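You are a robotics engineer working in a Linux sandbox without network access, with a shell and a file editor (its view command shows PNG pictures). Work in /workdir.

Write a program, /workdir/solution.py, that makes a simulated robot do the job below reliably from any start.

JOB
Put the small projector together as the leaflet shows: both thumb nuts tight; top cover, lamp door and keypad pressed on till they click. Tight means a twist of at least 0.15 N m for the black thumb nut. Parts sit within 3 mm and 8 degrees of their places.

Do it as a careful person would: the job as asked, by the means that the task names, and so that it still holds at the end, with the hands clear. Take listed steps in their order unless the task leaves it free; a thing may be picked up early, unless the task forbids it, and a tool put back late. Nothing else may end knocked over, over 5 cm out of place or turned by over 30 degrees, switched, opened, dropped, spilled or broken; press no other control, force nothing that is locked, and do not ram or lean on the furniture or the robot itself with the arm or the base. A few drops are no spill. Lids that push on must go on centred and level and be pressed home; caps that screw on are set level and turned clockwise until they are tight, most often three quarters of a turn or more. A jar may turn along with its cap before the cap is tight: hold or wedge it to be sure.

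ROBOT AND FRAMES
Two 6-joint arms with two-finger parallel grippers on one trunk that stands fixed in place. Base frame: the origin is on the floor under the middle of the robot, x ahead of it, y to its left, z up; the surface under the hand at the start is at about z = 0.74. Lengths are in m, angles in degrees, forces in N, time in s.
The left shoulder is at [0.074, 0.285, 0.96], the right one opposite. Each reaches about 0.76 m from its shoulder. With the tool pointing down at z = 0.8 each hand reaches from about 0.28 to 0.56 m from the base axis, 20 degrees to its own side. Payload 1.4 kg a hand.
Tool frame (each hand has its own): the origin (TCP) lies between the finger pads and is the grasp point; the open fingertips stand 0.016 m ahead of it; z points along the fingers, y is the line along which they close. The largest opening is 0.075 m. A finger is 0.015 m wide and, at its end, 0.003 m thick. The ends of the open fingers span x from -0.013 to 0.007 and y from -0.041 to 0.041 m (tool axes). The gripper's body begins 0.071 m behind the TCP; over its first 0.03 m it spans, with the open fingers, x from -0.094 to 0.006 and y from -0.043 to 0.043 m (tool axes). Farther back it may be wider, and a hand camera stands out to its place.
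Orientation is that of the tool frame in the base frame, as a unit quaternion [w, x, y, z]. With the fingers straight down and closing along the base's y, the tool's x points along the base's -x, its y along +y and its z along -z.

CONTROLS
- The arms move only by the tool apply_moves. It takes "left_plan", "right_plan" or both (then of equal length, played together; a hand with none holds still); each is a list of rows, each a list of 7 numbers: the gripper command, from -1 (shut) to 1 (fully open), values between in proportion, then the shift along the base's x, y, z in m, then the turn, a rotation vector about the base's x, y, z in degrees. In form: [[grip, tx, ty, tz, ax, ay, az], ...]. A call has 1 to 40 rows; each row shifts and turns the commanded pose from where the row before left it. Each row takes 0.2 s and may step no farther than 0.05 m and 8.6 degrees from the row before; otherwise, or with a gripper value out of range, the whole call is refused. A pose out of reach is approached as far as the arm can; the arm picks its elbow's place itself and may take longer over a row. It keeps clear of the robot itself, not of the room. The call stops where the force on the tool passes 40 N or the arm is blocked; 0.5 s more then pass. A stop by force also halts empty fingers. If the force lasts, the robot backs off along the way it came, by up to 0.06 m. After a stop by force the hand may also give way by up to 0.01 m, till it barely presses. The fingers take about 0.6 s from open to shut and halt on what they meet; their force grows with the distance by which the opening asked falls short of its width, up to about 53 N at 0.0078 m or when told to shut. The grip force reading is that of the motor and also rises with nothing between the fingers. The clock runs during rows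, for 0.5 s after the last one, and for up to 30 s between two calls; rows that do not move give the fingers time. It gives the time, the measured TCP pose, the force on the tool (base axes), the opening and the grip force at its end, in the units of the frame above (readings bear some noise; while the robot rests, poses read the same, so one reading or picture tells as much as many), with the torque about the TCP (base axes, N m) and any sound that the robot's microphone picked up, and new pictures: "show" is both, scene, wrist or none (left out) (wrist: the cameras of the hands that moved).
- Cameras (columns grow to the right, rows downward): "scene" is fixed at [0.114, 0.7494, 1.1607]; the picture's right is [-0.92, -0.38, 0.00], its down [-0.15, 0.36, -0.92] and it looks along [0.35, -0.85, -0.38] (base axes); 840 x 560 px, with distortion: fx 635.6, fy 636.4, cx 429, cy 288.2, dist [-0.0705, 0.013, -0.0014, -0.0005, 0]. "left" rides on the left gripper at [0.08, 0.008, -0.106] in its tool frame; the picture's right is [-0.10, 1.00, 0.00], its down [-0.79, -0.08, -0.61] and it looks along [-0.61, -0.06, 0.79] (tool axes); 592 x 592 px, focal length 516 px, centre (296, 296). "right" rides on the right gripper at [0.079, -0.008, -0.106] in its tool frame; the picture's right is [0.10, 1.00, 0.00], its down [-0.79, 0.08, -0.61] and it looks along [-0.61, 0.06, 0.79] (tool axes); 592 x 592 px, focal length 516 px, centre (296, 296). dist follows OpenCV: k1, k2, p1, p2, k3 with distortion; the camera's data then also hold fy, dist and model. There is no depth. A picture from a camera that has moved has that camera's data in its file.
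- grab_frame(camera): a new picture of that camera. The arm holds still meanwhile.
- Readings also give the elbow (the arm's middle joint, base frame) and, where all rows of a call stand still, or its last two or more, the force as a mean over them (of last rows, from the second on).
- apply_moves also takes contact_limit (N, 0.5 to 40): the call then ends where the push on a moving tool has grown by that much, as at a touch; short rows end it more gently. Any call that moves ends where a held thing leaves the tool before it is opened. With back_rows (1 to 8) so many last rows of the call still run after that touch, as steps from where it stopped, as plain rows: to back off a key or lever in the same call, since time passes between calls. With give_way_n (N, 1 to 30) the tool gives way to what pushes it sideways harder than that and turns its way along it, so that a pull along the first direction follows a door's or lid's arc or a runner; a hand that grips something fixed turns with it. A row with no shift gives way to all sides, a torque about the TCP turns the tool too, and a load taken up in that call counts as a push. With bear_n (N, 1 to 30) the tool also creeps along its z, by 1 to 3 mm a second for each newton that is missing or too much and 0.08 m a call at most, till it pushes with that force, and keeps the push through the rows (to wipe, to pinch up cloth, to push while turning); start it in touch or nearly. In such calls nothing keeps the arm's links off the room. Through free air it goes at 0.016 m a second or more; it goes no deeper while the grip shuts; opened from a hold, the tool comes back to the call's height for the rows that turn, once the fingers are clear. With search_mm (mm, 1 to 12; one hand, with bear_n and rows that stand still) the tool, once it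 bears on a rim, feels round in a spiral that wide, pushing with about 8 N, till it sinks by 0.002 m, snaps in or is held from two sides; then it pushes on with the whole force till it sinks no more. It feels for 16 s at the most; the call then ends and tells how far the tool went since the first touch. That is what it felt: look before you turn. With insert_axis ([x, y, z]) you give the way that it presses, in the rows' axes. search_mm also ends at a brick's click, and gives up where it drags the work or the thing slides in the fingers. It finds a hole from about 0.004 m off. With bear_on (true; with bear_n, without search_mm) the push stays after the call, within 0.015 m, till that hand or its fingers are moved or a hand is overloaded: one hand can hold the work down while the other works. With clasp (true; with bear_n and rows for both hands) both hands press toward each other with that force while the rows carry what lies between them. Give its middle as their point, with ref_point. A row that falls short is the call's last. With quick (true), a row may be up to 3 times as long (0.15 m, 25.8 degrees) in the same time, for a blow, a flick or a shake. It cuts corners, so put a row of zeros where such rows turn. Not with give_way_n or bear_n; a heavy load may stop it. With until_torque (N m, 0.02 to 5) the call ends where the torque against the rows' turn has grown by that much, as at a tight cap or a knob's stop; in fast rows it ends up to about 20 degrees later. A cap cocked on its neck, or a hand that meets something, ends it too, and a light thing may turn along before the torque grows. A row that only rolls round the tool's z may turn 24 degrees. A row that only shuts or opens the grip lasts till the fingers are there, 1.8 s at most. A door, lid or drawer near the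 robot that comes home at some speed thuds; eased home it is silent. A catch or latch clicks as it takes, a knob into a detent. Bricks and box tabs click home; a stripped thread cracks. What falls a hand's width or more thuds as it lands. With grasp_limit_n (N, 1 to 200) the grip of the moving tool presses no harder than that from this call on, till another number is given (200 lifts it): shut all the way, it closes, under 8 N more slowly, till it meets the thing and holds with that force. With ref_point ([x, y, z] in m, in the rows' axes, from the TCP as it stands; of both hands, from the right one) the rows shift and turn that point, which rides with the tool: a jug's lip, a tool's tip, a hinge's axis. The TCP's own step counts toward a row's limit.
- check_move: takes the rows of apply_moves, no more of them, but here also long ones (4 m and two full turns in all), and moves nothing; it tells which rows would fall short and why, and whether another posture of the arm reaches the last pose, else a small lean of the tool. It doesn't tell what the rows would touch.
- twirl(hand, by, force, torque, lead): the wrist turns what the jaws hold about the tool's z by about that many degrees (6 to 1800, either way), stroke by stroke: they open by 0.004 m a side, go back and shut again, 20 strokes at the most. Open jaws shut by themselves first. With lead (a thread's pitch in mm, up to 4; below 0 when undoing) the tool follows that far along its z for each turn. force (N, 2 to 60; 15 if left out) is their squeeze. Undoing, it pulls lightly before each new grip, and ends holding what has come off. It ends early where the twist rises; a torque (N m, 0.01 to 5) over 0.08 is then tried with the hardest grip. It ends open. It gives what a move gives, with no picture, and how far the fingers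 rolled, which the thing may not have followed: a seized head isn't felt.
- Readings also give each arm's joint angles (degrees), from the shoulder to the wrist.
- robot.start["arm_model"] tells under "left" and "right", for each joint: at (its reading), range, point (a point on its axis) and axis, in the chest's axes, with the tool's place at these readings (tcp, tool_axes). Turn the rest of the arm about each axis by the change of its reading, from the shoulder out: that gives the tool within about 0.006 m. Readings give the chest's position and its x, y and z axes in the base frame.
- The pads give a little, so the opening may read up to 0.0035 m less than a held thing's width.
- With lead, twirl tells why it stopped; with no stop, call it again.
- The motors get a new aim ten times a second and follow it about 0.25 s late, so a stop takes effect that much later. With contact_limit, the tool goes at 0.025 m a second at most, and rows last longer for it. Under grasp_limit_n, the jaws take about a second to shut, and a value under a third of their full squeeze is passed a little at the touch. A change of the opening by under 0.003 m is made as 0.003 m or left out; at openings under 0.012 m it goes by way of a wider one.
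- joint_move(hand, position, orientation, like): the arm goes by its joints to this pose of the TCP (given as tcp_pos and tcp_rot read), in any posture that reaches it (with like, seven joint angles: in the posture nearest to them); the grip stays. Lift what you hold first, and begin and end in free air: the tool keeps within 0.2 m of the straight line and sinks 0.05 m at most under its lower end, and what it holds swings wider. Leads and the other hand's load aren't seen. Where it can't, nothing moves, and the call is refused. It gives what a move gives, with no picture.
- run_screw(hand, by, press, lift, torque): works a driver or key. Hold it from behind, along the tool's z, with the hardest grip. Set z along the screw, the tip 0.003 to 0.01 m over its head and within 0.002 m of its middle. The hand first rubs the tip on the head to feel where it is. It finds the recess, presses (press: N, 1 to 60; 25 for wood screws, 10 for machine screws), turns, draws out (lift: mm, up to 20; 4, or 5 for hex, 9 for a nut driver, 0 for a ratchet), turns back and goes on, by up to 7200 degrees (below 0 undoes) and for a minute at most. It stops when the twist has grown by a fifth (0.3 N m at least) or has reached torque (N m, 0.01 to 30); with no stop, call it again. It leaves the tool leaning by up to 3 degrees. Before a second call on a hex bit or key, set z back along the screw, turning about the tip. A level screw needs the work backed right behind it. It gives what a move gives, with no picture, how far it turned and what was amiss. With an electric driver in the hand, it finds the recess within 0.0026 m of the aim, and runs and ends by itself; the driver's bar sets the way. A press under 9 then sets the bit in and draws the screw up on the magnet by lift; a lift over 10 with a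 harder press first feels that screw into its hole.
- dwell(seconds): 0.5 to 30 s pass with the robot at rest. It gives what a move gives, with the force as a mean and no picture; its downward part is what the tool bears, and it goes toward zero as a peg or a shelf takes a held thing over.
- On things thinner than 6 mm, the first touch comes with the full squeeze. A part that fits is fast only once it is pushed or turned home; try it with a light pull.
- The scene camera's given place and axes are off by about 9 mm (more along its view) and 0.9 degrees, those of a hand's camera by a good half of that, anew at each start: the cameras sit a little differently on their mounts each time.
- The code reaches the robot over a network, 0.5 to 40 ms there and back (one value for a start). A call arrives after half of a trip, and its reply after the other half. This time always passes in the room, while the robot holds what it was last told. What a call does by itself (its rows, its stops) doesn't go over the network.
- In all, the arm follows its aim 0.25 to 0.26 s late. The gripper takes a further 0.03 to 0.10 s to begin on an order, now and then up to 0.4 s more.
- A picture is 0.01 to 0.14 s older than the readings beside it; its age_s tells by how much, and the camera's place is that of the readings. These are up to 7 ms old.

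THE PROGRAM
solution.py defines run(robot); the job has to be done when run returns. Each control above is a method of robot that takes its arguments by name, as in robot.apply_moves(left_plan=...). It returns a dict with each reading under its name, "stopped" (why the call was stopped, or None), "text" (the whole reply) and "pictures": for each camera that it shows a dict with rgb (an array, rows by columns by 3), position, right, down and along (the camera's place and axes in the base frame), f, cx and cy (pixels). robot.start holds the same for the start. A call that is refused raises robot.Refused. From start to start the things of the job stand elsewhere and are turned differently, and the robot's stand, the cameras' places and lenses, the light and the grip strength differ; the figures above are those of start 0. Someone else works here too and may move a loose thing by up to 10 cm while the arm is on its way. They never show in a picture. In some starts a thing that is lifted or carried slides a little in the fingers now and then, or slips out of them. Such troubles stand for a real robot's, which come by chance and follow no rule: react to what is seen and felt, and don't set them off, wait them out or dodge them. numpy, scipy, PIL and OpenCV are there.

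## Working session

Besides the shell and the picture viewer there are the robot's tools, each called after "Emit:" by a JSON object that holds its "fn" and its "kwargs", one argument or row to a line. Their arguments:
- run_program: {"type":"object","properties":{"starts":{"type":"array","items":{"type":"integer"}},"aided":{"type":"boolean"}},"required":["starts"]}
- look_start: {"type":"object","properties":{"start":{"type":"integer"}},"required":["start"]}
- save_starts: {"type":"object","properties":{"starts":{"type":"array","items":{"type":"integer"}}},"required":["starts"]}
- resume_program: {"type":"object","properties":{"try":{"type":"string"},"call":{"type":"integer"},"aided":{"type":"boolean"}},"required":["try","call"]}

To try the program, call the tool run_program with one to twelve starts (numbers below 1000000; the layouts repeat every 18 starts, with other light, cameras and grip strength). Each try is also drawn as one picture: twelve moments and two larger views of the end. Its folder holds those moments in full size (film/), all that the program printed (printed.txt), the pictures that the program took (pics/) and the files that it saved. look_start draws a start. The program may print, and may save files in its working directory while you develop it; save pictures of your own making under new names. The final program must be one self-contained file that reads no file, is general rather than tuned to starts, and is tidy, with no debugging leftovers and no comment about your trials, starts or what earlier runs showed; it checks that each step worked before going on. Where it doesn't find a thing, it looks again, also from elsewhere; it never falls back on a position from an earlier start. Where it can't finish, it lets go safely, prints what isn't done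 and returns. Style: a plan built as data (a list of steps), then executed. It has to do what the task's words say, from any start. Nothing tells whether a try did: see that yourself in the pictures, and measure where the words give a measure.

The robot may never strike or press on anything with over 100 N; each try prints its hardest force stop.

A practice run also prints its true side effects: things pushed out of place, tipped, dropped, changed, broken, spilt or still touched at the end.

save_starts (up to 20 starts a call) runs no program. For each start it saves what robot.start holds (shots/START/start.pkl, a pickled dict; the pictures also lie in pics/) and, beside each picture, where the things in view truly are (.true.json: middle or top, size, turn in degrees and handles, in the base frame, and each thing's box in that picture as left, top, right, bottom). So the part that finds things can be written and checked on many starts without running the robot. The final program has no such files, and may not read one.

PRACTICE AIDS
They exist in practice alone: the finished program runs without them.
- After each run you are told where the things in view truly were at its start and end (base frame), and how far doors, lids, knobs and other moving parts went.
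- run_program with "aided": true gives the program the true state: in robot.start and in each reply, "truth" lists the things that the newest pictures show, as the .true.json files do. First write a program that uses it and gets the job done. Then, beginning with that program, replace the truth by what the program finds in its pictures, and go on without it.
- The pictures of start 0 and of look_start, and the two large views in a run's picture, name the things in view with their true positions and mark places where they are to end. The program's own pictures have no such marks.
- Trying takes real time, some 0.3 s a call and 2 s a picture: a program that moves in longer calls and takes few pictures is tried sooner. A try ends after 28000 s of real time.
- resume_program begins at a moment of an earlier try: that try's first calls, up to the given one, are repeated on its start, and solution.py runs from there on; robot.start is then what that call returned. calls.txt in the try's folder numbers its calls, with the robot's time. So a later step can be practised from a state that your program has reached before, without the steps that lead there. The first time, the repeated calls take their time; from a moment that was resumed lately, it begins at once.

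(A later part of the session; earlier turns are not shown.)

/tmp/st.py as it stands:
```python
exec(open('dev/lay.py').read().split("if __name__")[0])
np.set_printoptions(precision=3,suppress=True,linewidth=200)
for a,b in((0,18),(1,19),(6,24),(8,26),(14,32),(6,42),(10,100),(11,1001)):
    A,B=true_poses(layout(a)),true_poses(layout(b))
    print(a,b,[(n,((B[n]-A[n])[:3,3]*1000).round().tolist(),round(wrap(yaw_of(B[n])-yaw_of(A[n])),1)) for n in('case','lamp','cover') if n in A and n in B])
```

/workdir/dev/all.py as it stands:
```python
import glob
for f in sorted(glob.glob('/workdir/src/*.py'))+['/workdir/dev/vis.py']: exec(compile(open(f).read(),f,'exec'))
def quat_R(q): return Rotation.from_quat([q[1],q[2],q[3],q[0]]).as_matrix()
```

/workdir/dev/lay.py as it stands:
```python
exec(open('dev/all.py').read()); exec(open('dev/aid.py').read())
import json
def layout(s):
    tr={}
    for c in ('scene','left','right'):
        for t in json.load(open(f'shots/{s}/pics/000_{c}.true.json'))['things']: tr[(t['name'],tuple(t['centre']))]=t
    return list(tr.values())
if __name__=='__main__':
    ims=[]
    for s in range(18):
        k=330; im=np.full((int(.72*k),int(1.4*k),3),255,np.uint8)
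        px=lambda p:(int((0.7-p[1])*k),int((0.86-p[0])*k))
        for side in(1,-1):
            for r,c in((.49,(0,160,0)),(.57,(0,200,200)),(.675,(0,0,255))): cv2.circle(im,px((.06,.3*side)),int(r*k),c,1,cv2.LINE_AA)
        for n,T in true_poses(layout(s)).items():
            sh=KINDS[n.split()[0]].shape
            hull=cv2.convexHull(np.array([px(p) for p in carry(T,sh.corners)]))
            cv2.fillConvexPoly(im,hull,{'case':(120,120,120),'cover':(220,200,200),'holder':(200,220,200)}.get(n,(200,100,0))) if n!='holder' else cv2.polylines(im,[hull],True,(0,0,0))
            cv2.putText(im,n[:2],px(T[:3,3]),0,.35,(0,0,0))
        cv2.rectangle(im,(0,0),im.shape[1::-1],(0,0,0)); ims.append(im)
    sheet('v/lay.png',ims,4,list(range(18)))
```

```bash
cd /workdir && cat src/g_arm.py src/i_scout.py
```

```text
# ---------------------------------------------------------------- the arms

LONGEST, EASY_REACH, HEADROOM = 0.5157, 0.495, 0.018
MOST_LAG = np.array([9, 9, 10, 2, 2.5, 1.5])
SLACK = np.array([0.7, 0.7, 0.7, 0.7, 0.8, 0.9])
STIFFNESS = np.radians([80, 80, 80, 10, 10, 10])
PUSHES, FIRM_PUSH = (8, 14, 19, 24, 29, 33, 36), 24


class Trouble(Exception):
    """A step did not go as it should."""


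class Impossible(Exception):
    """The work cannot go on."""


class Lost(Trouble):
    """A thing is not where it was taken to be."""

    def __init__(self, thing):
        super().__init__(f"the {thing.kind.title} is not where it was")
        self.thing = thing


def tool_turn(yaw, tilt=0.0):
    """The tool pointing down, its camera behind it, and tilted ahead in the direction of yaw."""
    return rz(yaw) @ ry(-tilt) @ DOWN


def camera_pose(picture):
    axes = np.array([picture[name] for name in ("right", "down", "along")]).T
    return pose(picture["position"], Rotation.from_matrix(axes).as_matrix())


def tool_pose(reply, hand):
    w, x, y, z = reply[hand + "_tcp_rot"]
    return pose(reply[hand + "_tcp_pos"], Rotation.from_quat([x, y, z, w]).as_matrix())


def within_reach(side, posture, reach):
    """The pose of a posture, with the wrist drawn in and the hand tipped up as far as the joints need."""
    posture = posture.copy()
    posture[1] = min(posture[1], np.sqrt(reach ** 2 - posture[2] ** 2))
    posture[3] -= max(0.0, joints_at(side, posture)[3] - JOINT_HIGH[3] + 2)
    return pose_of(side, posture)


def levelled(side, postures):
    """A way through postures on which the hand tilts no more than its two ends ask, if the wrist allows that."""
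    first, last = (pose_of(side, posture) for posture in postures[[0, -1]])
    last, way = flat(0, 0, 0, -yaw_of(last @ inv(first))) @ last, postures.copy()
    for t, posture in zip(np.linspace(0, 1, len(way)), way):
        wrist = pose_of(side, posture) @ flat(-HAND_OFFSET, 0, -HAND_LENGTH)
        R = blend(first, last, t)[:3, :3]
        wrist[:3, :3] = rz(yaw_of(wrist[:3, :3] @ R.T)) @ R
        posture[3:] = posture_of(side, wrist @ flat(HAND_OFFSET, 0, HAND_LENGTH))[3:]
    q = joints_at(side, way.T).T[:, 4:]
    allowed = np.all((q > JOINT_LOW[4:]) & (q < JOINT_HIGH[4:])) and np.abs(np.diff(way[:, 3:], axis=0)).max() < 20
    return way if allowed else postures


class Arm:
    """Moves one hand to true poses, and takes its pictures."""

    def __init__(self, robot, hand, world):
        self.robot, self.hand, self.side, self.world = robot, hand, SIDES[hand], world
        self.eye, self.gain, self.held, self.hold, self.heard = world.eyes[hand], None, None, None, ""
        self.take_in(robot.start)
        self.aim, self.bias, self.grip = self.read, np.zeros(6), FULL_OPENING

    def take_in(self, reply):
        self.reply, self.read = reply, tool_pose(reply, self.hand)
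        self.opening = reply[self.hand + "_opening"]
        self.force, self.torque = (reply[self.hand + name][2] for name in ("_contact_force", "_wrist_torque"))
        self.heard += str(reply.get("heard") or "")
        self.eye.set_reading(self.read)

    @property
    def T(self):
        return self.eye.T

    @property
    def easy_reach(self):
        return min(EASY_REACH, EASY_REACH + 0.007 - self.eye.overreach)

    def play(self, path, pace=1.0, **options):
        """Runs through poses as the arm reads them, and openings of the jaws; tells why it stopped early, if it did."""
        rows = []
        for item in path:
            if np.ndim(item) == 0:
                self.grip, item = item, self.aim
            shift, turning = item[:3, 3] - self.aim[:3, 3], turn_of(item[:3, :3] @ self.aim[:3, :3].T)
            q = np.array([joints_of(self.side, shifted(T, (self.eye.overreach / 2, 0, 0))) for T in (item, self.aim)])
            bending = np.ptp(q, axis=0)[1:4].max() / np.clip((q[:, 2].min() - 25) / 4, 1.2, 9)
            n = int(np.ceil(max(1, max(length(shift) / 0.049, length(turning) / 8.5) / pace, bending)))
            grip = float(np.clip(2 * self.grip / FULL_OPENING - 1, -1, 1))
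            rows += [[grip, *(shift / n).tolist(), *(turning / n).tolist()]] * n
            self.aim = item
        if pace > 1:
            options["quick"] = True
        for first in range(0, len(rows), 40):
            self.take_in(self.robot.apply_moves(**{self.hand + "_plan": rows[first:first + 40]}, **options))
            why = self.reply["stopped"] or next((text for key, text in self.reply.items() if "out of reach" in key), None)
            if why:
                self.resync()
                return why
        return None

    def move(self, path, **options):
        why = self.play(path, **options)
        if why:
            raise Trouble(why)

    def rest(self):
        """Waits till the arm stands still."""
        for _ in range(4):
            before = self.read
            self.play([self.grip])
            if gap_between(before, self.read)[0] < 0.001:
                break

    def resync(self):
        self.aim, self.bias = self.read, np.clip(self.bias, -MOST_LAG, MOST_LAG)

    def retrim(self):
        """In free air: renews the trim of the aim wherever it is off by more than friction explains."""
        lag = twist(self.aim, self.read)
        self.bias = np.where(np.abs(lag - self.bias) > (5, 5, 5, 1.5, 1.5, 1.5), lag, self.bias)

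    def aim_for(self, T, push=0.0):
        """What to command so that the soft joints hold the tool at T while it pushes straight down."""
        aim = twisted(self.eye.reading_for(T), self.bias)
        q = joints_of(self.side, aim)
        here = tool_of(self.side, q)
        levers = np.array([(tool_of(self.side, q + step) - here)[2, 3] for step in np.eye(6) * 0.1]) / np.radians(0.1)
        return tool_of(self.side, q - push * levers / STIFFNESS) @ inv(here) @ aim

    def go(self, T, **options):
        """Straight to a true pose."""
        self.move([self.aim_for(T)], **options)

    def set_grip(self, opening, **options):
        self.move([opening], **options)

    def path_between(self, A, B, level, step):
        """Poses from above A to above B at a height of the tool's centre; the joints turn evenly, or keep a load level."""
        ends = [raised(E, max(0.0, level - E[2, 3])) for E in (A, B)]
        first, last = (posture_of(self.side, E) for E in ends)
        n = int(np.ceil(max(1, np.abs(first - last)[[0, 3, 4, 5]].max() / 160 / step, gap_between(*ends)[0] / step)))
        postures, path = np.linspace(first, last, n + 1), []
        stretch = {k: np.clip(length(posture_of(self.side, E)[1:3]), self.easy_reach, LONGEST) for k, E in ((0, A), (n, B))}
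        for k, posture in enumerate(postures if self.held is None else levelled(self.side, postures)):
            posture[2] += max(0.0, level - pose_of(self.side, posture)[2, 3])
            path.append(within_reach(self.side, posture, stretch.get(k, self.easy_reach)))
        return path

    def outline(self, opening=None):
        """Points on the hand and on what it holds, in the tool's frame."""
        points = gripper_points(max(self.opening, self.grip) if opening is None else opening)[::4]
        if self.held is None:
            return points
        return np.vstack([points, carry(self.held.local, box_points(self.held.shape))])

    def surroundings(self, *without):
        return scene_of(t for t in self.world.known(*without) if not t.rides_with(self.eye))

    def relief(self, *without):
        return Relief(self.surroundings(*without))

    @property
    def droop(self):
        """How far the end of a large load may sink if it turns in the fingers."""
        return 0.016 * (self.held is not None and self.held.sort in LARGE)

    def above(self, T, opening=None, spare=0.006):
        """The pose T, raised until the hand and its load are above all that is near."""
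        return raised(T, max(0.0, self.relief().rise(carry(T, self.outline(opening))) + spare + self.droop))

    def safe_level(self, T):
        """The lowest height of the tool's centre at which it passes over everything on its way to T."""
        relief, points, level = self.relief(), self.outline(), min(self.T[2, 3], T[2, 3])
        for P in self.path_between(self.T, T, level, 0.012):
            level = max(level, P[2, 3] + relief.rise(carry(P, points)) + HEADROOM + self.droop)
        return level

    def travel(self, T, level=0.0):
        """To a true pose, over all that is known and no lower than level."""
        level = max(level, self.safe_level(T), (BENCH + 0.08) * (self.held is None))
        self.retrim()
        goal = self.aim_for(T)
        level += max(goal[2, 3] - T[2, 3], self.aim[2, 3] - self.T[2, 3])
        path = self.path_between(self.aim, goal, level, 0.04 if self.held is None else 0.027)
        if path[0][2, 3] > self.aim[2, 3] + 0.005:
            path.insert(0, path[0])
        if path[-1][2, 3] > goal[2, 3] + 0.015:
            path += [path[-1], raised(goal, 0.01)]
        self.move(path + [goal])
        self.rest()

    def draw_back(self):
        """Up above all that is near, and in from full stretch."""
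        posture = posture_of(self.side, self.aim_for(self.above(self.T, spare=0.015)))
        self.move([within_reach(self.side, posture, reach) for reach in (LONGEST, self.easy_reach)], pace=0.3)

    def miss(self, T):
        return twist(self.eye.reading_for(T), self.read)

    def descend(self, T, pace=0.2):
        """Straight down to a pose, making up for what friction holds back."""
        self.go(T, pace=pace)
        lag = self.miss(T)[2]
        if lag < -1.2:
            self.bias[2] += max(lag, -5.0)
            self.go(T, pace=pace)

    def settle(self, T, tolerance, tries=6):
        """Comes down to a pose, every joint from the same side each time, and trims the aim until it is met."""
        trims = [self.bias]
        for _ in range(tries):
            goal = self.aim_for(T)
            q = joints_of(self.side, goal)
            up = joints_of(self.side, raised(goal, 0.002)) - q
            away = up + np.where(up < -0.02, -1, 1) * SLACK
            run_in = [tool_of(self.side, q + away * share) @ inv(tool_of(self.side, q)) @ goal for share in (1, 1, 0.6, 0.25)]
            self.move(run_in + [goal])
            miss = self.miss(T)
            if length(miss[:2]) < tolerance and abs(miss[2]) < 1.5 + tolerance and length(miss[3:]) < 0.2 + 0.6 * tolerance:
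                return
            self.bias = self.bias + miss * (1.0 if length(miss[:3]) > 1.5 else 0.7)
            trims.append(self.bias)
            if length((trims[-1] - trims[1])[:3]) > 15 or length(miss[:3]) > 32:
                self.bias = trims[0]
                raise Trouble(f"something is in the way of the {self.hand} hand")

    def push(self, T):
        """Bears down firmly at a pose, and harder still till a catch is heard."""
        for force in PUSHES:
            if self.play([self.aim_for(T, force)], pace=0.3) or self.clicked and force >= FIRM_PUSH:
                break
        self.play([self.aim_for(T)], pace=0.4)

    @property
    def clicked(self):
        """Whether a catch was heard to take, and not to let go since."""
        return self.heard.rfind("snap") > self.heard.rfind("pop")

    def look(self):
        picture = self.robot.grab_frame(camera=self.hand)["pictures"][self.hand]
        view = View(picture, np.eye(4), gain=self.gain)
        self.gain = view.gain
        view.eye, view.read = self.eye, self.read
        view.mask = gripper_shape(self.opening, 0.8)
        self.world.attend(view)
        return view

    def find_fingers(self):
        """Learns where the open fingers are before the camera, from another side if need be; returns the view."""
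        best = Fit(None)
        for yaw in (0, -30, 30):
            if yaw:
                self.go(self.T @ flat(0, 0, 0, yaw))
            view = self.look()
            shape, due = gripper_shape(self.opening), view.camera @ inv(self.eye.mount)
            view.fingers = []
            for nearer in (-0.008, 0, 0.008):
                fit = fit_pose(view, shape, shifted(due, view.camera[:3, 2] * nearer), belief(6, 0.4), (), 45, due)
                fit = fit_pose(view, shape, fit.T, belief(6, 0.4), (), 10, due)
                fit.T = inv(view.camera) @ fit.T
                best = max(best, fit, key=lambda fit: fit.share)
            if best.share > 0.65:
                break
        if best.share < 0.3:
            raise Impossible(f"the {self.hand} camera does not show the fingers")
        self.eye.fingers = best.T
        self.eye.set_reading(self.read)
        self.world.aim(view)
        return view


# ---------------------------------------------------------------- looking

IN_HAND = np.array([0.6, 0.3, 0.6, 0.4, 0.8, 0.4])
TUMBLED = np.array([12, 12, 12, 20, 20, 15])


def overlap(*pair):
    """Whether two things would take up the same room."""
    small, large = sorted(pair, key=lambda thing: length(thing.kind.size))
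    points = carry(inv(large.T) @ small.T, small.kind.middle + (box_points(small.shape, 0.01) - small.kind.middle) * 0.7)
    inside = np.all((points > large.shape.low - (0, 0, 0.02)) & (points < large.shape.high), 1)
    return inside.any() and (large.sort != "holder" or small.sort in LARGE)


def first_guess(kind):
    """Spreads of the pose of a thing that has just been found; a small one may stand on the holder."""
    return (40, 40, 0.2, 0.2, 0.2, 12) if kind in LARGE else (40, 40, 5, 3.5, 3.5, 12)


class Scout:
    """The robot at its bench: what it knows of it, and how it finds out more."""

    def __init__(self, robot):
        start = robot.start
        self.world = Map({hand: inv(tool_pose(start, hand)) @ camera_pose(start["pictures"][hand]) for hand in SIDES})
        self.arms = {hand: Arm(robot, hand, self.world) for hand in SIDES}
        self.bench = Bench(scene_view(start["pictures"]["scene"]))
        self.robot, self.working, self.lookouts = robot, None, {}

    def park(self, arm):
        arm.travel(pose((0.3, 0.55 * arm.side, 0.96), tool_turn(40 * arm.side)), 0.93)

    def use(self, arm):
        """Gives the room over the bench to one arm."""
        if self.working not in (None, arm):
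            self.park(self.working)
        self.working = arm

    def in_sight(self, arm):
        return sorted(self.world.in_sight(self.view), key=lambda thing: (thing is not arm.held, -length(thing.kind.size)))

    def see(self, arm, *wanted):
        """Takes a picture and learns from all that it shows; tells whether the wanted things are in it.

        Where something is amiss it looks a second time, and then forgets the things that have gone."""
        world = self.world
        for _ in range(2):
            self.view, seen, gone = view, _, _ = arm.look(), set(), []
            for thing in self.in_sight(arm):
                if thing is arm.held:
                    world.loosen(thing, IN_HAND)
                fit = world.observe(view, thing, thing in wanted)
                if fit.good:
                    seen.add(thing)
                elif world.has_gone(view, thing, fit):
                    gone.append(thing)
            if seen.issuperset(wanted) and not gone:
                break
            arm.rest()
        for thing in gone:
            thing.forget()
        return seen.issuperset(wanted)

    def confirm(self, arm, confirmed):
        """Adds to a set the things that the last picture shows just where they are taken to be."""
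        world, view = self.world, self.view
        for thing in self.in_sight(arm):
            if thing not in confirmed and thing.known and world.is_sharp(view, thing):
                fit = world.match(view, thing)
                if fit.count >= 30 and fit.surprise < 35 and fit.share >= (0.72 if thing.merit else 0.5) and fit.worst > 0.3:
                    world.learn(view, thing, fit)
                    confirmed.add(thing)
                elif world.has_gone(view, thing, fit):
                    thing.forget()

    def try_out(self, model, T, others):
        """Fits a supposed thing to the last picture; returns it with its merit, which is zero for a poor fit."""
        thing = self.world.trial(model, self.world.resting(model.sort, T), first_guess(model.sort))
        fit = self.world.match(self.view, thing, T, others=scene_of(others))
        if fit.count >= 40 and fit.share > 0.68 and fit.surprise < 25:
            agreed, without, shown = resemblance(self.view, thing.shape, fit.T, scene_of(others))
            free = stands_free(self.view, thing.shape, fit.T, scene_of(t for t in others if t.sort != "holder"))
            merit = fit.share * agreed * fit.count ** 0.2 * min(1.0, free / 0.75)
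            merit *= 1.4 if any(gap_between(fit.T, slot)[0] < 0.004 for slot in self.slots_for(model.sort)) else 1.0
            thing.merit = merit * (merit > 1.05 and agreed > without + 0.1 and shown > (0.35 if thing.sort in LARGE else 0.6))
        thing.local = fit.T
        return thing

    def slots_for(self, kind):
        """The poses at which the holder, whichever way round it stands, would have a part of this kind."""
        holder = self.world["holder"]
        if kind not in SLOTS or holder not in self.world.in_sight(self.view):
            return []
        return [holder.T @ flat(0, way * SLOTS[kind] / 1000, FLOOR / 1000) for way in BOTH]

    def candidates(self, finder, model):
        """Poses at which the last picture may show a thing."""
        count = len(stances(model.sort)) if model.sort in SLIM or model.last is not None else 1
        return [T for stance in range(count) for _, T in finder.sightings(model.sort, model.looks, stance)] + self.slots_for(model.sort)

    def rummage(self, thing):
        """Searches the last picture for a part that has come to rest in or on other things, and enters it into the map."""
        world, view, seat = self.world, self.view, SEATS[thing.name]
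        scene, poses = scene_of(world.in_sight(view)), []
        if world[seat.host] in world.in_sight(view):
            poses += [raised(world[seat.host].T @ seat.S, height) for height in (0, seat.depth, seat.entry)]
        if thing.searches > 1 and thing.sort not in LARGE:
            finder, relief = Finder(view, view.hidden, view.cover(scene, 20), as_expected(view, scene), BENCH + 0.025), Relief(scene)
            poses += [P for T in self.candidates(finder, thing) for P in perches(view, thing.sort, T, relief)]

        def fitted(T):
            fit = world.match(view, world.trial(thing, T, TUMBLED), T, others=scene)
            agreed, without, shown = resemblance(view, thing.shape, fit.T, scene) if fit.count >= 40 else (0, 0, 0)
            return fit.share * agreed * fit.count ** 0.2 * (fit.share > 0.4 and agreed > without + 0.1 and shown > 0.35), fit.T

        found = [(0.0, None)] + [fitted(T) for T in poses]
        for keep in (6, 3):
            found += [fitted(T) for merit, T in sorted(found, key=lambda item: -item[0])[:keep] if merit]
        merit, T = max(found, key=lambda item: item[0])
        if merit > 1.0:
            world.put(thing, T, TUMBLED)
            world.learn(view, thing, world.match(view, thing, T))
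            thing.merit, thing.grounded = merit, True

    def adopt(self, found, confirmed):
        """Enters a find into the map, as a known thing or in place of weaker claims; returns a set of what it is."""
        world, view = self.world, self.view
        twins = [t for t in world.loose() if t.sort == found.sort]
        turns = (found.T, found.T @ HALF_TURN) if found.sort in TWO_FACED else copies(found.sort, found.T)
        for thing in (t for t in twins if t.known and t not in confirmed):
            fit = world.match(view, thing, min(turns, key=lambda T: gap_between(T, thing.T)[1]))
            if fit.surprise < 35 and fit.share > 0.6:
                break
        else:
            rivals = [t for t in world.loose() if t.known and overlap(found, t)]
            thing = min(twins, key=lambda t: (t not in rivals, t.merit), default=None)
            if thing is None or any(t.merit * (1.5 if t in confirmed else 1) >= found.merit for t in rivals + [thing]):
                return set()
            for other in rivals + [thing]:
                other.forget()
            world.put(thing, world.resting(found.sort, found.T), first_guess(found.sort))
            thing.grounded = found.sort in LARGE
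            fit = world.match(view, thing, found.T)
        world.learn(view, thing, fit)
        thing.merit = max(thing.merit, found.merit)
        return {thing}

    def scan(self, arm):
        """Takes a picture and enters into the map whatever it shows; returns the things that it is taken to show."""
        world, confirmed = self.world, set()
        self.view = view = arm.look()
        self.confirm(arm, confirmed)
        settled = {t for t in world.known(*confirmed)
                   if t.parent is not None or t.sightings > 1 and t.merit > 1.5 and world.is_sharp(view, t)}
        models = {t.sort: t for t in world.loose() if t not in settled and not (t in confirmed and t.merit > 1.5)}
        sure = confirmed | settled.intersection(world.in_sight(view))
        hidden = view.hidden | view.cover(scene_of(t for t in sure if t.sort != "holder"), 2)
        pixels = np.indices(view.size[::-1])[::-1].reshape(2, -1).T
        on_bench = self.bench.possible[self.bench.cells(view.on_level(pixels, BENCH + 0.02))] > 0
        finder = Finder(view, hidden, on_bench.reshape(hidden.shape), view.bare)
        for large in (True, False):
            before = view.camera
            found = [self.try_out(model, T, sure) for model in models.values()
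                     if (model.sort in LARGE) == large for T in self.candidates(finder, model)]
            for thing in sorted((thing for thing in found if thing.merit), key=lambda thing: -thing.merit):
                thing = self.try_out(thing, view.camera @ inv(before) @ thing.T, sure)
                if thing.merit:
                    sure = {t for t in sure | self.adopt(thing, sure | settled) if t.known}
        confirmed |= sure - settled
        self.confirm(arm, confirmed)
        for thing in self.missing():
            if not thing.known and thing.last is not None and thing.name in SEATS:
                self.rummage(thing)
        return [thing for thing in confirmed | sure if thing.known]

    def missing(self):
        return [thing for thing in self.world.loose() if not thing.certain]

    def search(self, interest, done):
        """Looks wherever there is most of interest, till the gain that is left says it is done; returns the views."""
        bench, views = self.bench, []
        interest = (interest * bench.possible)[bench.COARSE].ravel()
        costs = {arm: spots.costs.copy() for arm, spots in self.lookouts.items() if arm.held is None or arm.held.sort not in LARGE}
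        for _ in range(32):
            puzzling = [thing for thing in self.missing() if thing.known]
            options = [(*self.lookouts[arm].best(arm.T, interest, puzzling, costs[arm]), arm) for arm in costs]
            index, gain, arm = max(options, key=lambda option: option[1] * (1.0 if option[2] is self.working else 0.45))
            if done(gain):
                break
            self.use(arm)
            arm.travel(self.lookouts[arm].poses[index], 0.92)
            costs[arm][index] += 10
            shown = scene_of(thing for thing in self.scan(arm) if thing.certain and thing.sort != "holder")
            odd = bench.as_shown(self.view, self.view.hidden | (self.view.bare > 0.5) | self.view.cover(shown, 10))[0]
            odd = cv2.dilate(cv2.morphologyEx(odd, cv2.MORPH_OPEN, disc(1)), disc(5))[bench.COARSE].ravel()
            interest = interest * (1 - np.where(odd, 0.6, 0.95) * self.lookouts[arm].shown_from(arm.T))
            views.append(self.view.without_colours())
        self.ground_all()
        return views

    def ground_all(self):
        for thing in self.world.known():
            if not thing.grounded and self.world["holder"].known:
                self.world.ground(thing)
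                thing.grounded = True

    def chart(self, views):
        """Notes where these views show the bare bench, and where the leaflet stands."""
        scene = scene_of(self.world.known())
        for view in views:
            view.camera = view.eye.camera(view.read)
            self.bench.note(view, scene)
        self.bench.votes += self.bench.covered(scene)
        self.world.put(self.world["leaflet"], self.bench.leaflet_pose(scene), np.zeros(6))

    def survey(self):
        """Gets to know the hands, the bench and all that is on it."""
        for arm in self.arms.values():
            self.park(arm)
        for arm in self.arms.values():
            self.lookouts[arm] = Lookouts(arm, arm.find_fingers(), self.bench.places)
        self.chart(self.search(self.bench.promise, lambda gain: gain < 12 and not self.missing()))
        return True

    def find(self, wanted):
        """Looks for a thing and for any other that has gone: first about where they were, and then all over the bench."""
        for _ in range(8):
            due = [thing for thing in self.missing() if thing.searches < (3 if thing is wanted and not thing.known else 1)]
            if not due:
                break
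            thing = min(due, key=lambda thing: thing is wanted)
            thing.searches += 1
            if thing.searches > 1:
                self.bench.possible = cv2.dilate(self.bench.possible, np.ones((1, 51), np.uint8))
            if thing.sort == "case":
                thing.looks = Shape(self.world.whole(thing))
            near = np.zeros(self.bench.SIZE) if thing.last is None else np.sum((self.bench.points - thing.last[:2]) ** 2, -1)
            self.search(np.exp(-near / 0.09 ** 2) + 0.02, lambda gain: thing.certain)
        if not wanted.known:
            raise Impossible(f"the {wanted.kind.title} is nowhere to be seen")

    def check_spot(self, thing, T):
        """Looks to make sure that the bench is bare where a thing is to stand."""
        spot = self.bench.covered([(thing.shape, T)])
        if not self.bench.is_free(spot, self.search(spot, lambda gain: gain < 2), scene_of(self.world.known())):
            raise Trouble(f"something is in the way of the {thing.kind.title}")
```

```bash
cd /workdir && cat dev/trace.py && cat dev/tr.sh && grep -n "mains" runs/036_start61/trace.txt | head -40 | cut -c1-220
```

```text
# ======== development instrumentation
import pickle,time,traceback,os,io,zlib,sys
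np.set_printoptions(precision=1,suppress=True,linewidth=200)
DEV=dict(log=[],t=0.0,truth={},verbose=False,t0=time.time(),out=None,brief=[],n=0,step=0)
def say(*a):
    if DEV['out'] is None: DEV['out']=open('trace.txt','w')
    print(f"{DEV['t']:6.1f}",*a,file=DEV['out'],flush=True)
def extra(o): return {k:v for k,v in o.items() if not k.startswith('stopped in') and not any(k.startswith(p) for p in('left_','right_','chest','truth','pictures','text','time_s')) and 'allow a turn' not in k and 'so far' not in k and v}
class Proxy:
    def __init__(s,r): s._r=r; s.start=r.start; s.Refused=r.Refused
    def __getattr__(s,n):
        f=getattr(s._r,n)
        def call(**k):
            o=f(**k); DEV['t']=o.get('time_s',DEV['t']); DEV['n']+=1
            if n=='grab_frame': DEV['truth']=o.get('truth')
            elif extra(o): say('      !',n,{a:b for a,b in k.items() if 'plan' not in a},extra(o))
            return o
        return call
def wrap_(cls,name,before=None,after=None):
    f=getattr(cls,name)
    def g(self,*a,**k):
        c=before(self,*a,**k) if before else None
        r=f(self,*a,**k)
        if after: after(self,r,c,*a,**k)
        return r
    setattr(cls,name,g)
_obs=Map.observe
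def observe_(self,view,thing,wanted):
    T=thing.T; P=self.P[thing.slot,thing.slot].copy(); f=_obs(self,view,thing,wanted); d=twist(f.T,T); slack=1 if np.trace(f.doubt)>25 else None
    if f.count>=25 and (DEV['verbose'] or not thing.fitted or thing.sort in('nut','cover')): view.__dict__.setdefault('notes',[]).append(f"{thing.name}{'' if slack is None else '~'} {f.share:.2f}/{f.worst:.2f}/{f.count}"+(f" s{f.surprise:.0f}" if f.surprise>8 else '')+(f" d{length(d[:3]):.1f},{length(d[3:]):.1f}")+('' if f.good else ' REJ'))
    return f
Map.observe=observe_
def snap(job,arm,view):
    DEV['log'].append(dict(t=DEV['t'],hand=arm.hand,jpg=cv2.imencode('.jpg',np.clip(view.raw,0,255).astype(np.uint8),[1,94])[1],f=view.f,centre=view.centre,cam=view.camera,tool=arm.T,read=view.read,opening=arm.opening,things={t.name:t.T for t in job.world.known()},truth=DEV['truth'],held=arm.held and arm.held.name,parts=sum(t.fitted for t in job.world.known())))
def after_see(job,r,c,arm,*w):
    snap(job,arm,job.view); say(f"    see#{len(DEV['log'])-1}",' | '.join(getattr(job.view,'notes',[])))
wrap_(Scout,'see',after=after_see)
def after_scan(job,r,c,arm):
    snap(job,arm,job.view); say(f"    scan#{len(DEV['log'])-1}",arm.hand,' '.join(f'{t.name}:{t.merit:.1f}' for t in r),'| missing',len(job.missing()))
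wrap_(Scout,'scan',after=after_scan)
def note(x): DEV['brief'].append(x)
wrap_(Scout,'find',before=lambda j,t:j.missing() and (say('  FIND',t.name,[m.name for m in j.missing()]),note('F')))
wrap_(Scout,'chart',after=lambda j,r,c,v:(say('  CHART',[t.name for t in j.missing()],{t.name:(*(t.T[:3,3]*1000).round().astype(int).tolist(),round(yaw_of(t.T)),round(lean_of(t.T))) for t in j.world.known()}),note(f'{len(v)}v')))
wrap_(Arm,'settle',before=lambda a,*x,**k:DEV['t'],after=lambda a,r,c,T,*x,**k:say('    settled',a.miss(T),'%.0fs'%(DEV['t']-c)))
wrap_(Arm,'descend',after=lambda a,r,c,T,*x,**k:say('    descended',a.miss(T)))
wrap_(Arm,'push',after=lambda a,r,c,T:say('    pushed',a.clicked,twist(a.T,T)))
wrap_(Arm,'set_grip',after=lambda a,r,c,o,**k:o==0 and say('    closed %.1f'%(a.opening*1000),a.reply[a.hand+'_grasp_force']))
wrap_(Job,'pick',before=lambda j,a,t,g,s:say('  PICK',t.name,a.hand,'at',s[:2,3]*1000,'tilt %.0f w %.0f'%(tilt_of(s@g.G),g.width*1000),'' if g.approach is g else 'SKEW %.0f'%(g.approach.width*1000)))
wrap_(Job,'set_down',before=lambda j,a,T:(say('  SET',a.held.name,T[:2,3]*1000,round(yaw_of(T)),'lean %.0f'%lean_of(T)),note('h')))
wrap_(Job,'insert',before=lambda j,a,S:say('  INSERT',a.held.name,a.hand,'tilt %.0f'%tilt_of(S@inv(a.held.local))))
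wrap_(Job,'feel_in',after=lambda j,r,c,a,goal,*e:(say('    felt',r,twist(a.T,goal(0)),a.reply[a.hand+'_contact_force'],'z %.1f'%(a.read[2,3]*1000)),r or note('x')))
def before_seated(j,t):
    L=inv(j.world[SEATS[t.name].host].T)@t.T; S=min(copies(t.sort,SEATS[t.name].S),key=lambda S:gap_between(L,S)[1]); return twist(L,S),t.parent
def after_seated(j,r,c,t):
    if r or c[1] is not None: say('    seated' if r else '    NOT SEATED',c[0]); r or note('N')
wrap_(Job,'check_seat',before=before_seated,after=after_seated)
wrap_(Scout,'rummage',after=lambda j,r,c,t:t.known and (say('    RUMMAGED',t.name,'%.2f'%t.merit,t.T[:3,3]*1000,'lean %.0f'%lean_of(t.T)),note('U')))
def after_play(a,r,c,path,*x,**k): DEV.setdefault('moves',[]).append(dict(t=DEV['t'],side=a.side,before=c,aim=a.aim,read=a.read,F=a.reply[a.hand+'_contact_force'],M=a.reply[a.hand+'_wrist_torque'],why=r,held=a.held and a.held.name,opening=a.opening))
wrap_(Arm,'play',before=lambda a,*x,**k:(a.aim,a.read),after=after_play)
wrap_(Map,'touches',before=lambda w,t,h,S,x:say('    touches',twist(t.T,h.T@S)))
wrap_(Thing,'forget',before=lambda t:t.known and DEV['step'] and (say('  FORGET',t.name),note('g')))
wrap_(Job,'feel_rim',after=lambda j,r,c,*a:say('    rim %.1f'%(r*1000)))
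wrap_(Bench,'block',before=lambda b,c:(say('  BLOCK',c.sum()),note('B')))
wrap_(Job,'rake',before=lambda j,t:(say('  RAKE',t.name,t.T[:3,3]*1000,yaw_of(t.T)),note('R')),after=lambda j,r,c,t:say('  raked',t.T[:3,3]*1000,yaw_of(t.T)))
wrap_(Job,'stroke',after=lambda j,r,c,a,at,*x:say('    stroke',round(r[0]),'%.2f'%r[1],x[2:],[round(v*100) for v in x[1][-3:]],twist(a.T,at(r[0])),a.force,a.torque,'%.1f'%(a.opening*1000)))
def before_recover(j,*a):
    say('  RECOVER',a and a[0] and a[0].name); note('T')
wrap_(Job,'recover',before=before_recover)
_ti=Trouble.__init__
def ti_(s,*a): _ti(s,*a); say('  TROUBLE',*a)
Trouble.__init__=ti_
SHARED={**{id(k):('kind',n) for n,k in KINDS.items()},**{id(k.shape):('shape',n) for n,k in KINDS.items()}}
class Pk(pickle.Pickler):
    def persistent_id(s,o):
        if isinstance(o,Proxy): return ('robot',0)
        if isinstance(o,type) and globals().get(o.__name__) is o and o is not Rotation: return ('cls',o.__name__)
        return SHARED.get(id(o))
def dump(job,i):
    j=copy.copy(job); j.view=None; j.lookouts={a:l.view for a,l in job.lookouts.items()}; j.bench=copy.copy(job.bench); j.bench.points=j.bench.ground=None
    c=job.world['case']; sh,c.shape=c.shape,None; b=io.BytesIO(); Pk(b).dump(j); c.shape=sh
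    pickle.dump(dict(step=i,t=DEV['t'],job=zlib.compress(b.getvalue())),open(f'state{i}.pkl','wb'))
def restore(robot,blob):
    d=pickle.loads(blob)
    class Up(pickle.Unpickler):
        def persistent_load(s,p): return robot if p[0]=='robot' else globals()[p[1]] if p[0]=='cls' else KINDS[p[1]] if p[0]=='kind' else KINDS[p[1]].shape
    j=Up(io.BytesIO(zlib.decompress(d['job']))).load(); b=j.bench; DEV['t']=d['t']
    b.points=b.CORNER+np.moveaxis(np.indices(b.SIZE),0,-1)*b.CELL; b.ground=np.dstack([b.points,np.full(b.SIZE,BENCH)]).reshape(-1,3)
    j.lookouts={a:Lookouts(a,v,b.places) for a,v in j.lookouts.items()}
    j.world['case'].shape=Shape(case_solids(min(12,sum(t.fitted for t in j.world.known()))))
    return j,d['step']
def save_logs():
    pickle.dump(DEV['log'],open('log.pkl','wb')); pickle.dump(DEV.get('moves'),open('moves.pkl','wb'))
_carry=carry_out
def carry_out(job,step):
    i=PLAN.index(step) if step in PLAN else 99
    if i>DEV.get('stop',99) and i<99: return 'stopped for the test'
    say('STEP',i,step.words,'call',DEV['n']); DEV['step']=i; note(f' {i}:')
    if 0<i<99: dump(job,i)
    return _carry(job,step)
_run=run
def run(robot):
    global Job
    robot=Proxy(robot)
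    try:
        if 'BLOB' in globals():
            job,first=restore(robot,BLOB)
            if 'patch' in globals(): patch(job)
            for step in PLAN[first:]:
                why=carry_out(job,step)
                if why: print('FAILED',step.words,why); break
            carry_out(job,LAST_STEP)
        else: _run(robot)
    except Exception: traceback.print_exc(file=sys.stdout); say(traceback.format_exc())
    finally:
        save_logs(); import re; print(re.sub(r' \d+:(?= |$)','',''.join(DEV['brief'])),'| step',DEV['step'],'real %.0f cpu %.0f'%(time.time()-DEV['t0'],time.process_time()))
#!/bin/sh
# tr.sh run start from to [width]: trace lines between two times
awk -v a=$3 -v b=$4 '$1+0>=a && $1+0<=b' /workdir/runs/$(printf %03d $1)_start$2/trace.txt | sed 's/the commanded pose is now the measured one//; s/(the readings are from after the stop)//' | cut -c1-${5:-170}
2:  11.9     scan#0 right mains:1.3 lamp:2.1 blower:2.4 ballast:1.7 filter:2.2 wheel:2.2 holder:2.2 | missing 12
3:  21.7     scan#1 right mains:1.6 case:2.4 optics:1.8 ballast:1.7 lamp:2.1 fan:1.7 | missing 10
4:  30.5     scan#2 right mains:1.6 case:2.4 lamp:2.1 optics:1.8 ballast:1.7 holder:2.2 spacer 2:1.9 filter:2.2 speaker:1.9 spacer 1:1.9 fan:1.7 video:1.9 | missing 5
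5:  37.0     scan#3 right mains:1.6 case:2.4 blower:2.4 lamp:2.1 optics:1.8 ballast:1.7 fan:1.7 holder:2.2 | missing 5
9:  65.0     scan#7 left mains:1.6 lamp:2.2 optics:1.8 blower:2.6 ballast:1.7 filter:3.0 speaker:1.9 wheel:2.9 fan:1.7 holder:2.2 | missing 0
10:  73.6     scan#8 left mains:1.6 case:2.4 lamp:2.2 optics:1.8 ballast:1.7 cover:3.0 fan:1.7 | missing 0
11:  77.0     scan#9 left mains:1.6 case:2.4 optics:1.8 lamp:2.2 ballast:1.7 blower:2.6 spacer 2:1.9 video:1.9 filter:3.0 speaker:1.9 wheel:2.9 spacer 1:1.9 fan:1.7 holder:2.2 | missing 0
13:  88.3     scan#11 right mains:1.6 ballast:1.7 | missing 0
14:  91.5     scan#12 right mains:1.6 case:2.4 optics:1.8 ballast:1.7 lamp:2.2 blower:2.6 fan:1.7 holder:2.2 | missing 0
16:  97.0   CHART [] {'case': (616, 17, 740, 171, 0), 'cover': (638, 285, 740, -89, 0), 'holder': (408, -280, 740, -2, 0), 'leaflet': (772, 96, 740, -3, 0), 'wheel': (409, -281, 748, 178, 0), 'optics': (708, -180, 740, -
18: 103.7     scan#14 right mains:1.6 blower:2.6 ballast:1.7 holder:2.2 | missing 0
57: 205.2     see#28 optics 0.53/0.44/675 d1.8,0.5 | mains 0.77/0.71/259 d2.2,0.2 | fan 0.65/0.58/226 d0.1,0.1 | ballast 0.96/0.95/105 d0.8,0.1 | blower 0.90/0.87/203 d0.9,0.0
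59: 211.2     see#29 holder 1.00/1.00/107 d0.3,0.0 | optics 0.77/0.71/727 d1.8,0.1 | mains 0.89/0.82/234 d0.1,0.0 | lamp 1.00/1.00/46 d0.7,0.2 | fan 0.92/0.91/202 d0.1,0.0 | ballast 0.92/0.88/488 d0.3,0.2 | blower 0.97/0
74: 249.1     see#34 mains 0.85/0.83/755 d2.2,0.2 | fan 0.92/0.90/229 d0.3,0.1 | ballast 0.93/0.92/421 d0.3,0.1
78: 257.2     see#35 fan 1.00/1.00/159 d1.5,1.2 | mains 0.88/0.87/426 s8 d2.5,0.3 | ballast 0.81/0.75/432 d0.2,0.1
110: 352.1     see#46 blower 0.86/0.80/451 d0.1,0.1 | holder 0.30/0.34/131 d0.1,0.0 REJ | mains 0.88/0.78/126 d0.9,0.1
115: 362.3     see#48 holder 0.30/0.33/131 d0.4,0.1 REJ | mains 1.00/1.00/28 d0.6,0.1 | ballast 0.92/0.90/184 d0.6,0.1 | blower 0.83/0.71/560 d0.2,0.1
130: 406.8     see#53 mains 0.84/0.76/629 d2.9,0.2 | ballast 0.86/0.77/322 d0.6,0.5
134: 415.9     see#54 ballast 0.83/0.75/266 d1.2,0.6 | cover 0.62/0.58/47 d2.7,0.2 | mains 0.88/0.85/537 d0.4,0.1
143: 443.5 STEP 8 fit the mains board call 294
144: 443.5   PICK mains right at [ 703.4 -283.1] tilt 44 w 27 
145: 450.9     see#58 mains 0.78/0.75/900 d1.8,0.2
149: 460.9   TROUBLE the mains board is not where it was
150: 460.9   RECOVER mains
151: 460.9   FORGET mains
152: 464.2   FIND case ['mains']
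153: 468.3     scan#59 right mains:1.6 case:2.4 | missing 0
154: 468.3   PICK mains right at [ 704.7 -282.3] tilt 56 w 27 
155: 473.1     see#60 mains 0.62/0.51/883 d1.3,0.4
159: 479.4   TROUBLE the mains board is not where it was
160: 479.4   RECOVER mains
161: 479.4   FORGET mains
162: 482.7   FIND case ['mains']
163: 486.4     scan#61 right mains:1.5 case:2.4 | missing 0
164: 486.4   PICK mains right at [ 708.5 -281.6] tilt 48 w 13 
165: 491.1     see#62 mains 0.70/0.64/835 d1.0,0.1
169: 501.0     see#63 mains 0.55/0.45/638 d0.5,0.8
170: 501.0   SET mains [ 520. -336.] 90 lean 0
171: 505.6     see#64 mains 0.47/0.36/617 d0.6,0.5 | holder 0.80/0.73/190 d1.8,0.1
174: 514.7     see#65 holder 1.00/1.00/42 d0.7,0.0 | mains 0.58/0.47/801 d2.9,0.3
```

```bash
cd /workdir && cat dev/st.py dev/dry.py; ls runs | tail -20; nproc; free -g
```

```text
# helpers: state('35.37',4) -> job restored offline
exec(open('/workdir/dev/show.py').read().split("if __name__")[0])
import io,zlib
class Dummy:
    Refused=RuntimeError
def state(run,i):
    r,s=run.split('.'); d=pickle.load(open(f'/workdir/runs/{int(r):03d}_start{s}/state{i}.pkl','rb'))
    class Up(pickle.Unpickler):
        def persistent_load(s,p): return Dummy() if p[0]=='robot' else globals()[p[1]] if p[0]=='cls' else KINDS[p[1]] if p[0]=='kind' else KINDS[p[1]].shape
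    j=Up(io.BytesIO(zlib.decompress(d['job']))).load(); b=j.bench
    b.points=b.CORNER+np.moveaxis(np.indices(b.SIZE),0,-1)*b.CELL; b.ground=np.dstack([b.points,np.full(b.SIZE,BENCH)]).reshape(-1,3)
    j.view=next(iter(j.lookouts.values()))
    j.world['case'].shape=Shape(case_solids(min(12,sum(t.fitted for t in j.world.known()))))
    return j
np.set_printoptions(precision=1,suppress=True,linewidth=220)
# planner only: all layouts, perfect execution
exec(open('dev/lay.py').read().split("if __name__")[0])
import pickle,time,sys
class FA:
    def __init__(s,h,w): s.hand=h; s.side=SIDES[h]; s.eye=w.eyes[h]
class FJ: pass
def make(s):
    j=FJ(); m=pose([.08,0,-.106],np.array([[0,1,0],[-.79,0,-.61],[-.61,0,.79]]).T); m=pose(m[:3,3],turn(turn_of(m)))
    j.world=w=Map({h:m for h in SIDES}); j.arms={h:FA(h,w) for h in SIDES}; j.bench=Bench(scene_view(pickle.load(open(f'shots/{s}/start.pkl','rb'))['pictures']['scene']))
    tr=layout(s); P=true_poses(tr)
    for t in tr:
        if t['name']=='exhaust fan' and t['tilt']>45: P['fan']=flat(*t['centre'],t['yaw'])@pose((0,0,0),rx(90))@flat(0,0,-.025)
    for n,T in P.items(): w.put(w[n],T,np.ones(6))
    near=min(P['holder'][0,3]-.075,min(carry(T,w[n].shape.corners)[:,0].min() for n,T in P.items())-.01); g=j.bench.points
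    j.bench.votes[0]=1; j.bench.votes[1][(g[...,0]>near)&(g[...,0]<near+.42)&(np.abs(g[...,1])<.7)]=1
    for n,y in(('keypad',0.1),('door',0.35)):
        room=j.bench.room([(t.shape,t.T) for t in w.known()]); d=np.hypot(g[...,0]-near-.05,g[...,1]-y)+9*(room<.05); p=g[np.unravel_index(d.argmin(),d.shape)]
        w.put(w[n],flat(*p,BENCH,37*s),np.ones(6))
    return j
def move(j,t,goals,final,reserved=()):
    out=''
    for hop in range(5):
        r=Route(j,t,goals,final,reserved); arm,g,start,c=r.first_grip()
        if arm is None: return out+' FAIL'
        T,isgoal,c2=r.destination(arm,g); out+=f' {arm.hand[0]}{tilt_of(start@g.approach.G):.0f}'+'k'*(g.approach is not g)+'L'*int(lean_of(T)>45) + (f'({c:.1f})' if hop==0 else '')
        j.world.put(t,T,np.ones(6))
        t.hops+=1
        if isgoal or reserved: return out
    return out+' LOOP'
for s in map(int,sys.argv[1:]):
    t0=time.time(); j=make(s); w=j.world; case=w['case']; T=best_case_place(j)
    print('==',s,'case',case.T[:2,3],round(yaw_of(case.T)),'->',T[:2,3],round(yaw_of(T)),'%.1fs'%(time.time()-t0)); out=[]
    moves=gap_between(T,case.T)[0]>1e-6; t1=time.time()
    for rep in range(2):
        for t in w.known(case):
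            if t.name in SEATS and t.sort!='cover':
                a=moves and in_the_way(t,T,.015); b=not a and hemmed_in(j,t,T)
                if a or b: out.append(('*' if a else '#')+t.name+move(j,t,copies(t.sort,T@SEATS[t.name].in_case),lambda a,P:seat_cost(a,t.sort,P),seated_scene(T,t.name)))
    print('   clearing %.1fs'%(time.time()-t1),[o for o in out])
    if moves: out.append('case'+move(j,case,T[None],bench_cost))
    for n,seat in SEATS.items():
        t=w[n]; out.append(n+move(j,t,copies(t.sort,case.T@seat.in_case),lambda a,P:seat_cost(a,t.sort,P))); w.put(t,case.T@seat.in_case,np.ones(6),case); t.fitted=True
    print('  ',' | '.join(o for o in out if 'FAIL' in o or len(o.split())>2+(o[:3] in('nut','spa')) or float(o.split('(')[1].split(')')[0])>5),'%.1fs'%(time.time()-t0),flush=True)
034_start40
034_start41
034_start46
034_start47
035_start37
035_start39
035_start50
035_start52
035_start54
035_start56
035_start60
035_start65
036_start55
036_start58
036_start59
036_start61
036_start62
036_start63
036_start64
036_start68
2
               total        used        free      shared  buff/cache   available
Mem:               3           0           3           0           0           3
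Swap:              0           0           0
```

```bash
cd /workdir && dev/tr.sh 36 61 443 505; python dev/show.py 36.61 58 60 62 -c=3; grep -h -A5 "PICK mains" runs/03[3-6]_*/trace.txt | grep -E "PICK|descended|closed" | cut -c1-110 | paste - - - | awk '{$1="";print}' | cut -c1-200
```

```text
 443.5     see#57 case 0.83/0.74/667 d0.9,0.1 | ballast 0.75/0.74/265 d0.3,0.3
 443.5     seated [ 0.1 -0.2 -0.2 -0.2  0.1  0.2]
 443.5 STEP 8 fit the mains board call 294
 443.5   PICK mains right at [ 703.4 -283.1] tilt 44 w 27 
 450.9     see#58 mains 0.78/0.75/900 d1.8,0.2
 457.5     settled [ 0.4 -0.8  2.2 -0.1 -0.3 -0.3] 7s
 459.2     descended [-5.4 -1.  -7.5 -0.2  1.2 -0.2]
 460.9     closed 0.0 0.0
 460.9   TROUBLE the mains board is not where it was
 460.9   RECOVER mains
 460.9   FORGET mains
 464.2   FIND case ['mains']
 468.3     scan#59 right mains:1.6 case:2.4 | missing 0
 468.3   PICK mains right at [ 704.7 -282.3] tilt 56 w 27 
 473.1     see#60 mains 0.62/0.51/883 d1.3,0.4
 476.6     settled [ 0.2 -0.1 -0.3 -0.  -0.2  0.2] 4s
 478.1     descended [-6.7 -0.1 -6.5 -0.2  1.7  0.3]
 479.4     closed 21.1 25.2
 479.4   TROUBLE the mains board is not where it was
 479.4   RECOVER mains
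 479.4   FORGET mains
 482.7   FIND case ['mains']
 486.4     scan#61 right mains:1.5 case:2.4 | missing 0
 486.4   PICK mains right at [ 708.5 -281.6] tilt 48 w 13 
 491.1     see#62 mains 0.70/0.64/835 d1.0,0.1
 497.5     settled [-1.3 -0.3 -0.8  0.1  0.2  0.1] 6s
 499.2     descended [ 0.8  0.9  5.3  0.1 -0.1  0.1]
 500.2     closed 13.0 28.3
 501.0     see#63 mains 0.55/0.45/638 d0.5,0.8
 501.0   SET mains [ 520. -336.] 90 lean 0
 PICK mains right at [ 692.8 -278.3] tilt 38 w 27 452.2 descended [-3.4 -0. -3.7 0. 1.2 0. ] 453.5 closed 27.5 26.7
 PICK mains right at [ 689.8 -109.4] tilt 44 w 13 487.1 descended [ 0.9 0. 3.4 0.2 -0.4 0.4] 488.4 closed 13.0 29.5
 PICK mains right at [ 475.9 -507. ] tilt 0 w 26 513.1 descended [ 0.9 1.1 -0.7 -0.3 -0. -0.3] 514.4 closed 25.5 29.2
 PICK mains right at [ 426.5 -418.4] tilt -0 w 26 452.0 descended [-0.6 0.8 0.3 0.3 0. 0.4] 453.1 closed 25.6 26.2
 PICK mains right at [ 564.6 -360.4] tilt 18 w 26 655.5 descended [ 0.8 0.1 0.7 -0. -0.3 0. ] 656.9 closed 25.6 29.0
 PICK mains right at [ 739.6 -392.3] tilt 50 w 26 456.2 descended [ 2.1 -1.7 0. -0.3 -0.2 0.2] 457.6 closed 25.4 30.1
 PICK mains right at [ 541.3 -383.4] tilt 10 w 26 491.5 descended [-1.3 0.3 -0.1 -0.2 0.2 -0.5] 492.9 closed 25.6 30.8
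 PICK mains left at [ 391.7 -103.2] tilt 18 w 26 646.5 descended [-0.3 0. 1.5 0.2 0. 0.1] 647.6 closed 25.7 26.5
 PICK mains right at [ 409.7 -522.6] tilt 0 w 26 415.2 descended [-0.8 1.2 -0.3 -0. -0. 0.3] 416.9 closed 25.4 27.8
 PICK mains right at [ 641.9 -308. ] tilt 38 w 27 517.2 descended [-4.3 -0.1 -2.5 0.2 1. 0.1] 518.5 closed 27.6 26.6
 PICK mains right at [ 659.7 -220. ] tilt 38 w 26 179.3 descended [1.2 1.1 0.9 0.1 0. 0.3] 180.8 closed 25.6 27.6
 PICK mains right at [ 665.7 -168.4] tilt 32 w 26 821.7 PICK mains right at [ 675.5 -164.1] tilt 32 w 26 832.6 PICK mains right at [ 675.3 -165.4] tilt 32 w 26
 descended [-0.3 -0.1 -0.4 0.1 -0.2 -0. ] 846.5 closed 25.6 27.9 476.3 PICK mains right at [ 714.3 -398.1] tilt 56 w 26
 descended [ 0.5 0. -1.1 -0.2 -0.3 -0.1] 486.8 closed 25.5 29.2 502.6 PICK mains right at [ 522.3 -312.2] tilt 0 w 26
 descended [-0.3 0.7 -1. -0.2 -0.1 0.4] 513.7 closed 25.5 28.4 778.8 PICK mains right at [ 763.1 -169.5] tilt 56 w 13
 descended [ 0.2 1.1 0.7 0.1 -0.1 0. ] 801.7 closed 12.9 25.6 827.1 PICK mains left at [497.9 28.7] tilt 0 w 26
 descended [-1.9 0.9 0.1 0.4 0.3 -0.1] 846.6 closed 25.5 27.7 401.8 PICK mains right at [ 689.5 -277.4] tilt 44 w 27
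 descended [ 0.4 -0.2 1.2 -0.3 0.1 0.1] 414.3 closed 27.3 26.0 428.1 PICK mains right at [497.2 -70.5] tilt -0 w 26
 descended [-0.4 -0.9 1.7 -0.2 -0. 0.1] 443.1 closed 25.6 26.9 429.2 PICK mains right at [ 426.2 -417.1] tilt -0 w 26
 descended [ 0.6 0.8 1.2 0.1 -0.5 -0.2] 443.6 closed 25.7 25.5 706.2 PICK mains right at [ 564. -365.5] tilt 18 w 26
 descended [ 0.2 -0.1 0.6 0. 0.1 -0.1] 726.8 closed 25.5 27.4 740.8 PICK mains left at [471.9 -21.2] tilt -10 w 26
 descended [-0.3 -0.9 -0.1 0. -0.2 0.1] 761.9 closed 25.8 25.8 526.4 PICK mains right at [ 572.4 -364.2] tilt 10 w 26
 descended [-0.9 0.7 -1.7 0.3 0.1 0.1] 545.4 closed 25.5 29.8 522.2 PICK mains right at [ 630.6 -315.5] tilt 25 w 27
 descended [ 0.4 -0.1 1.6 -0. 0.1 0.2] 535.8 closed 27.4 26.2 482.0 PICK mains right at [ 658.4 -222.8] tilt 32 w 26
 descended [-0.4 0.9 0.5 -0. -0.2 0.4] 496.1 closed 25.5 28.6 510.5 PICK mains right at [ 568.9 -239.9] tilt -10 w 26
 descended [-0.2 -0.2 -0.8 0.1 0.3 0.2] 524.7 closed 25.5 28.5 479.6 PICK mains right at [ 746.9 -378.1] tilt 56 w 26
 descended [ 2.2 0.2 3.7 -0.1 -0.6 -0.1] 495.8 closed 25.6 31.0 510.2 PICK mains right at [ 428. -579.1] tilt -0 w 26
 descended [-1. 1.4 -1. 0.2 0. 0.2] 523.7 closed 25.6 29.8 630.4 PICK mains left at [395.4 -96.6] tilt 18 w 26
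 descended [-0. 1. 0.3 -0. 0.1 0.1] 648.5 closed 25.5 26.4 443.5 PICK mains right at [ 703.4 -283.1] tilt 44 w 27
 descended [-5.4 -1. -7.5 -0.2 1.2 -0.2] 460.9 closed 0.0 0.0 468.3 PICK mains right at [ 704.7 -282.3] tilt 56 w 27
 descended [-6.7 -0.1 -6.5 -0.2 1.7 0.3] 479.4 closed 21.1 25.2 486.4 PICK mains right at [ 708.5 -281.6] tilt 48 w 13
 descended [ 0.8 0.9 5.3 0.1 -0.1 0.1] 500.2 closed 13.0 28.3 514.7 PICK mains right at [ 523.2 -338. ] tilt -0 w 26
 descended [-0.9 0.1 1.1 -0.1 0.2 -0. ] 530.1 closed 25.7 27.6 146.5 PICK mains right at [ 491.3 -478.9] tilt 25 w 26
 descended [-1.6 0. 0.4 0.4 0.1 -0.1] 162.5 closed 25.6 27.8 500.3 PICK mains right at [ 568.1 -406.6] tilt -10 w 26
 descended [-0. 0.9 -0.8 -0. 0. 0.1] 513.7 closed 25.6 27.2 409.3 PICK mains right at [ 583.2 -370.8] tilt -10 w 26
 descended [ 0.2 -0.7 0.5 0.1 -0.3 0.3] 420.2 closed 25.5 26.5 451.2 PICK mains right at [ 411.8 -521.9] tilt 0 w 26
 descended [-0.1 0.4 0.1 0.3 -0.2 -0.4] 467.7 closed 25.5 27.4 487.0 PICK mains right at [ 760.5 -177.1] tilt 56 w 13
 descended [-1.6 0.7 1.9 0.2 0.4 -0.1] 503.3 closed 13.2 26.5 527.3 PICK mains right at [473.7 3.6] tilt -10 w 26
 descended [-1.5 -0.2 -0.5 -0.2 0.3 -0.2] 541.7 closed 25.7 26.5
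```

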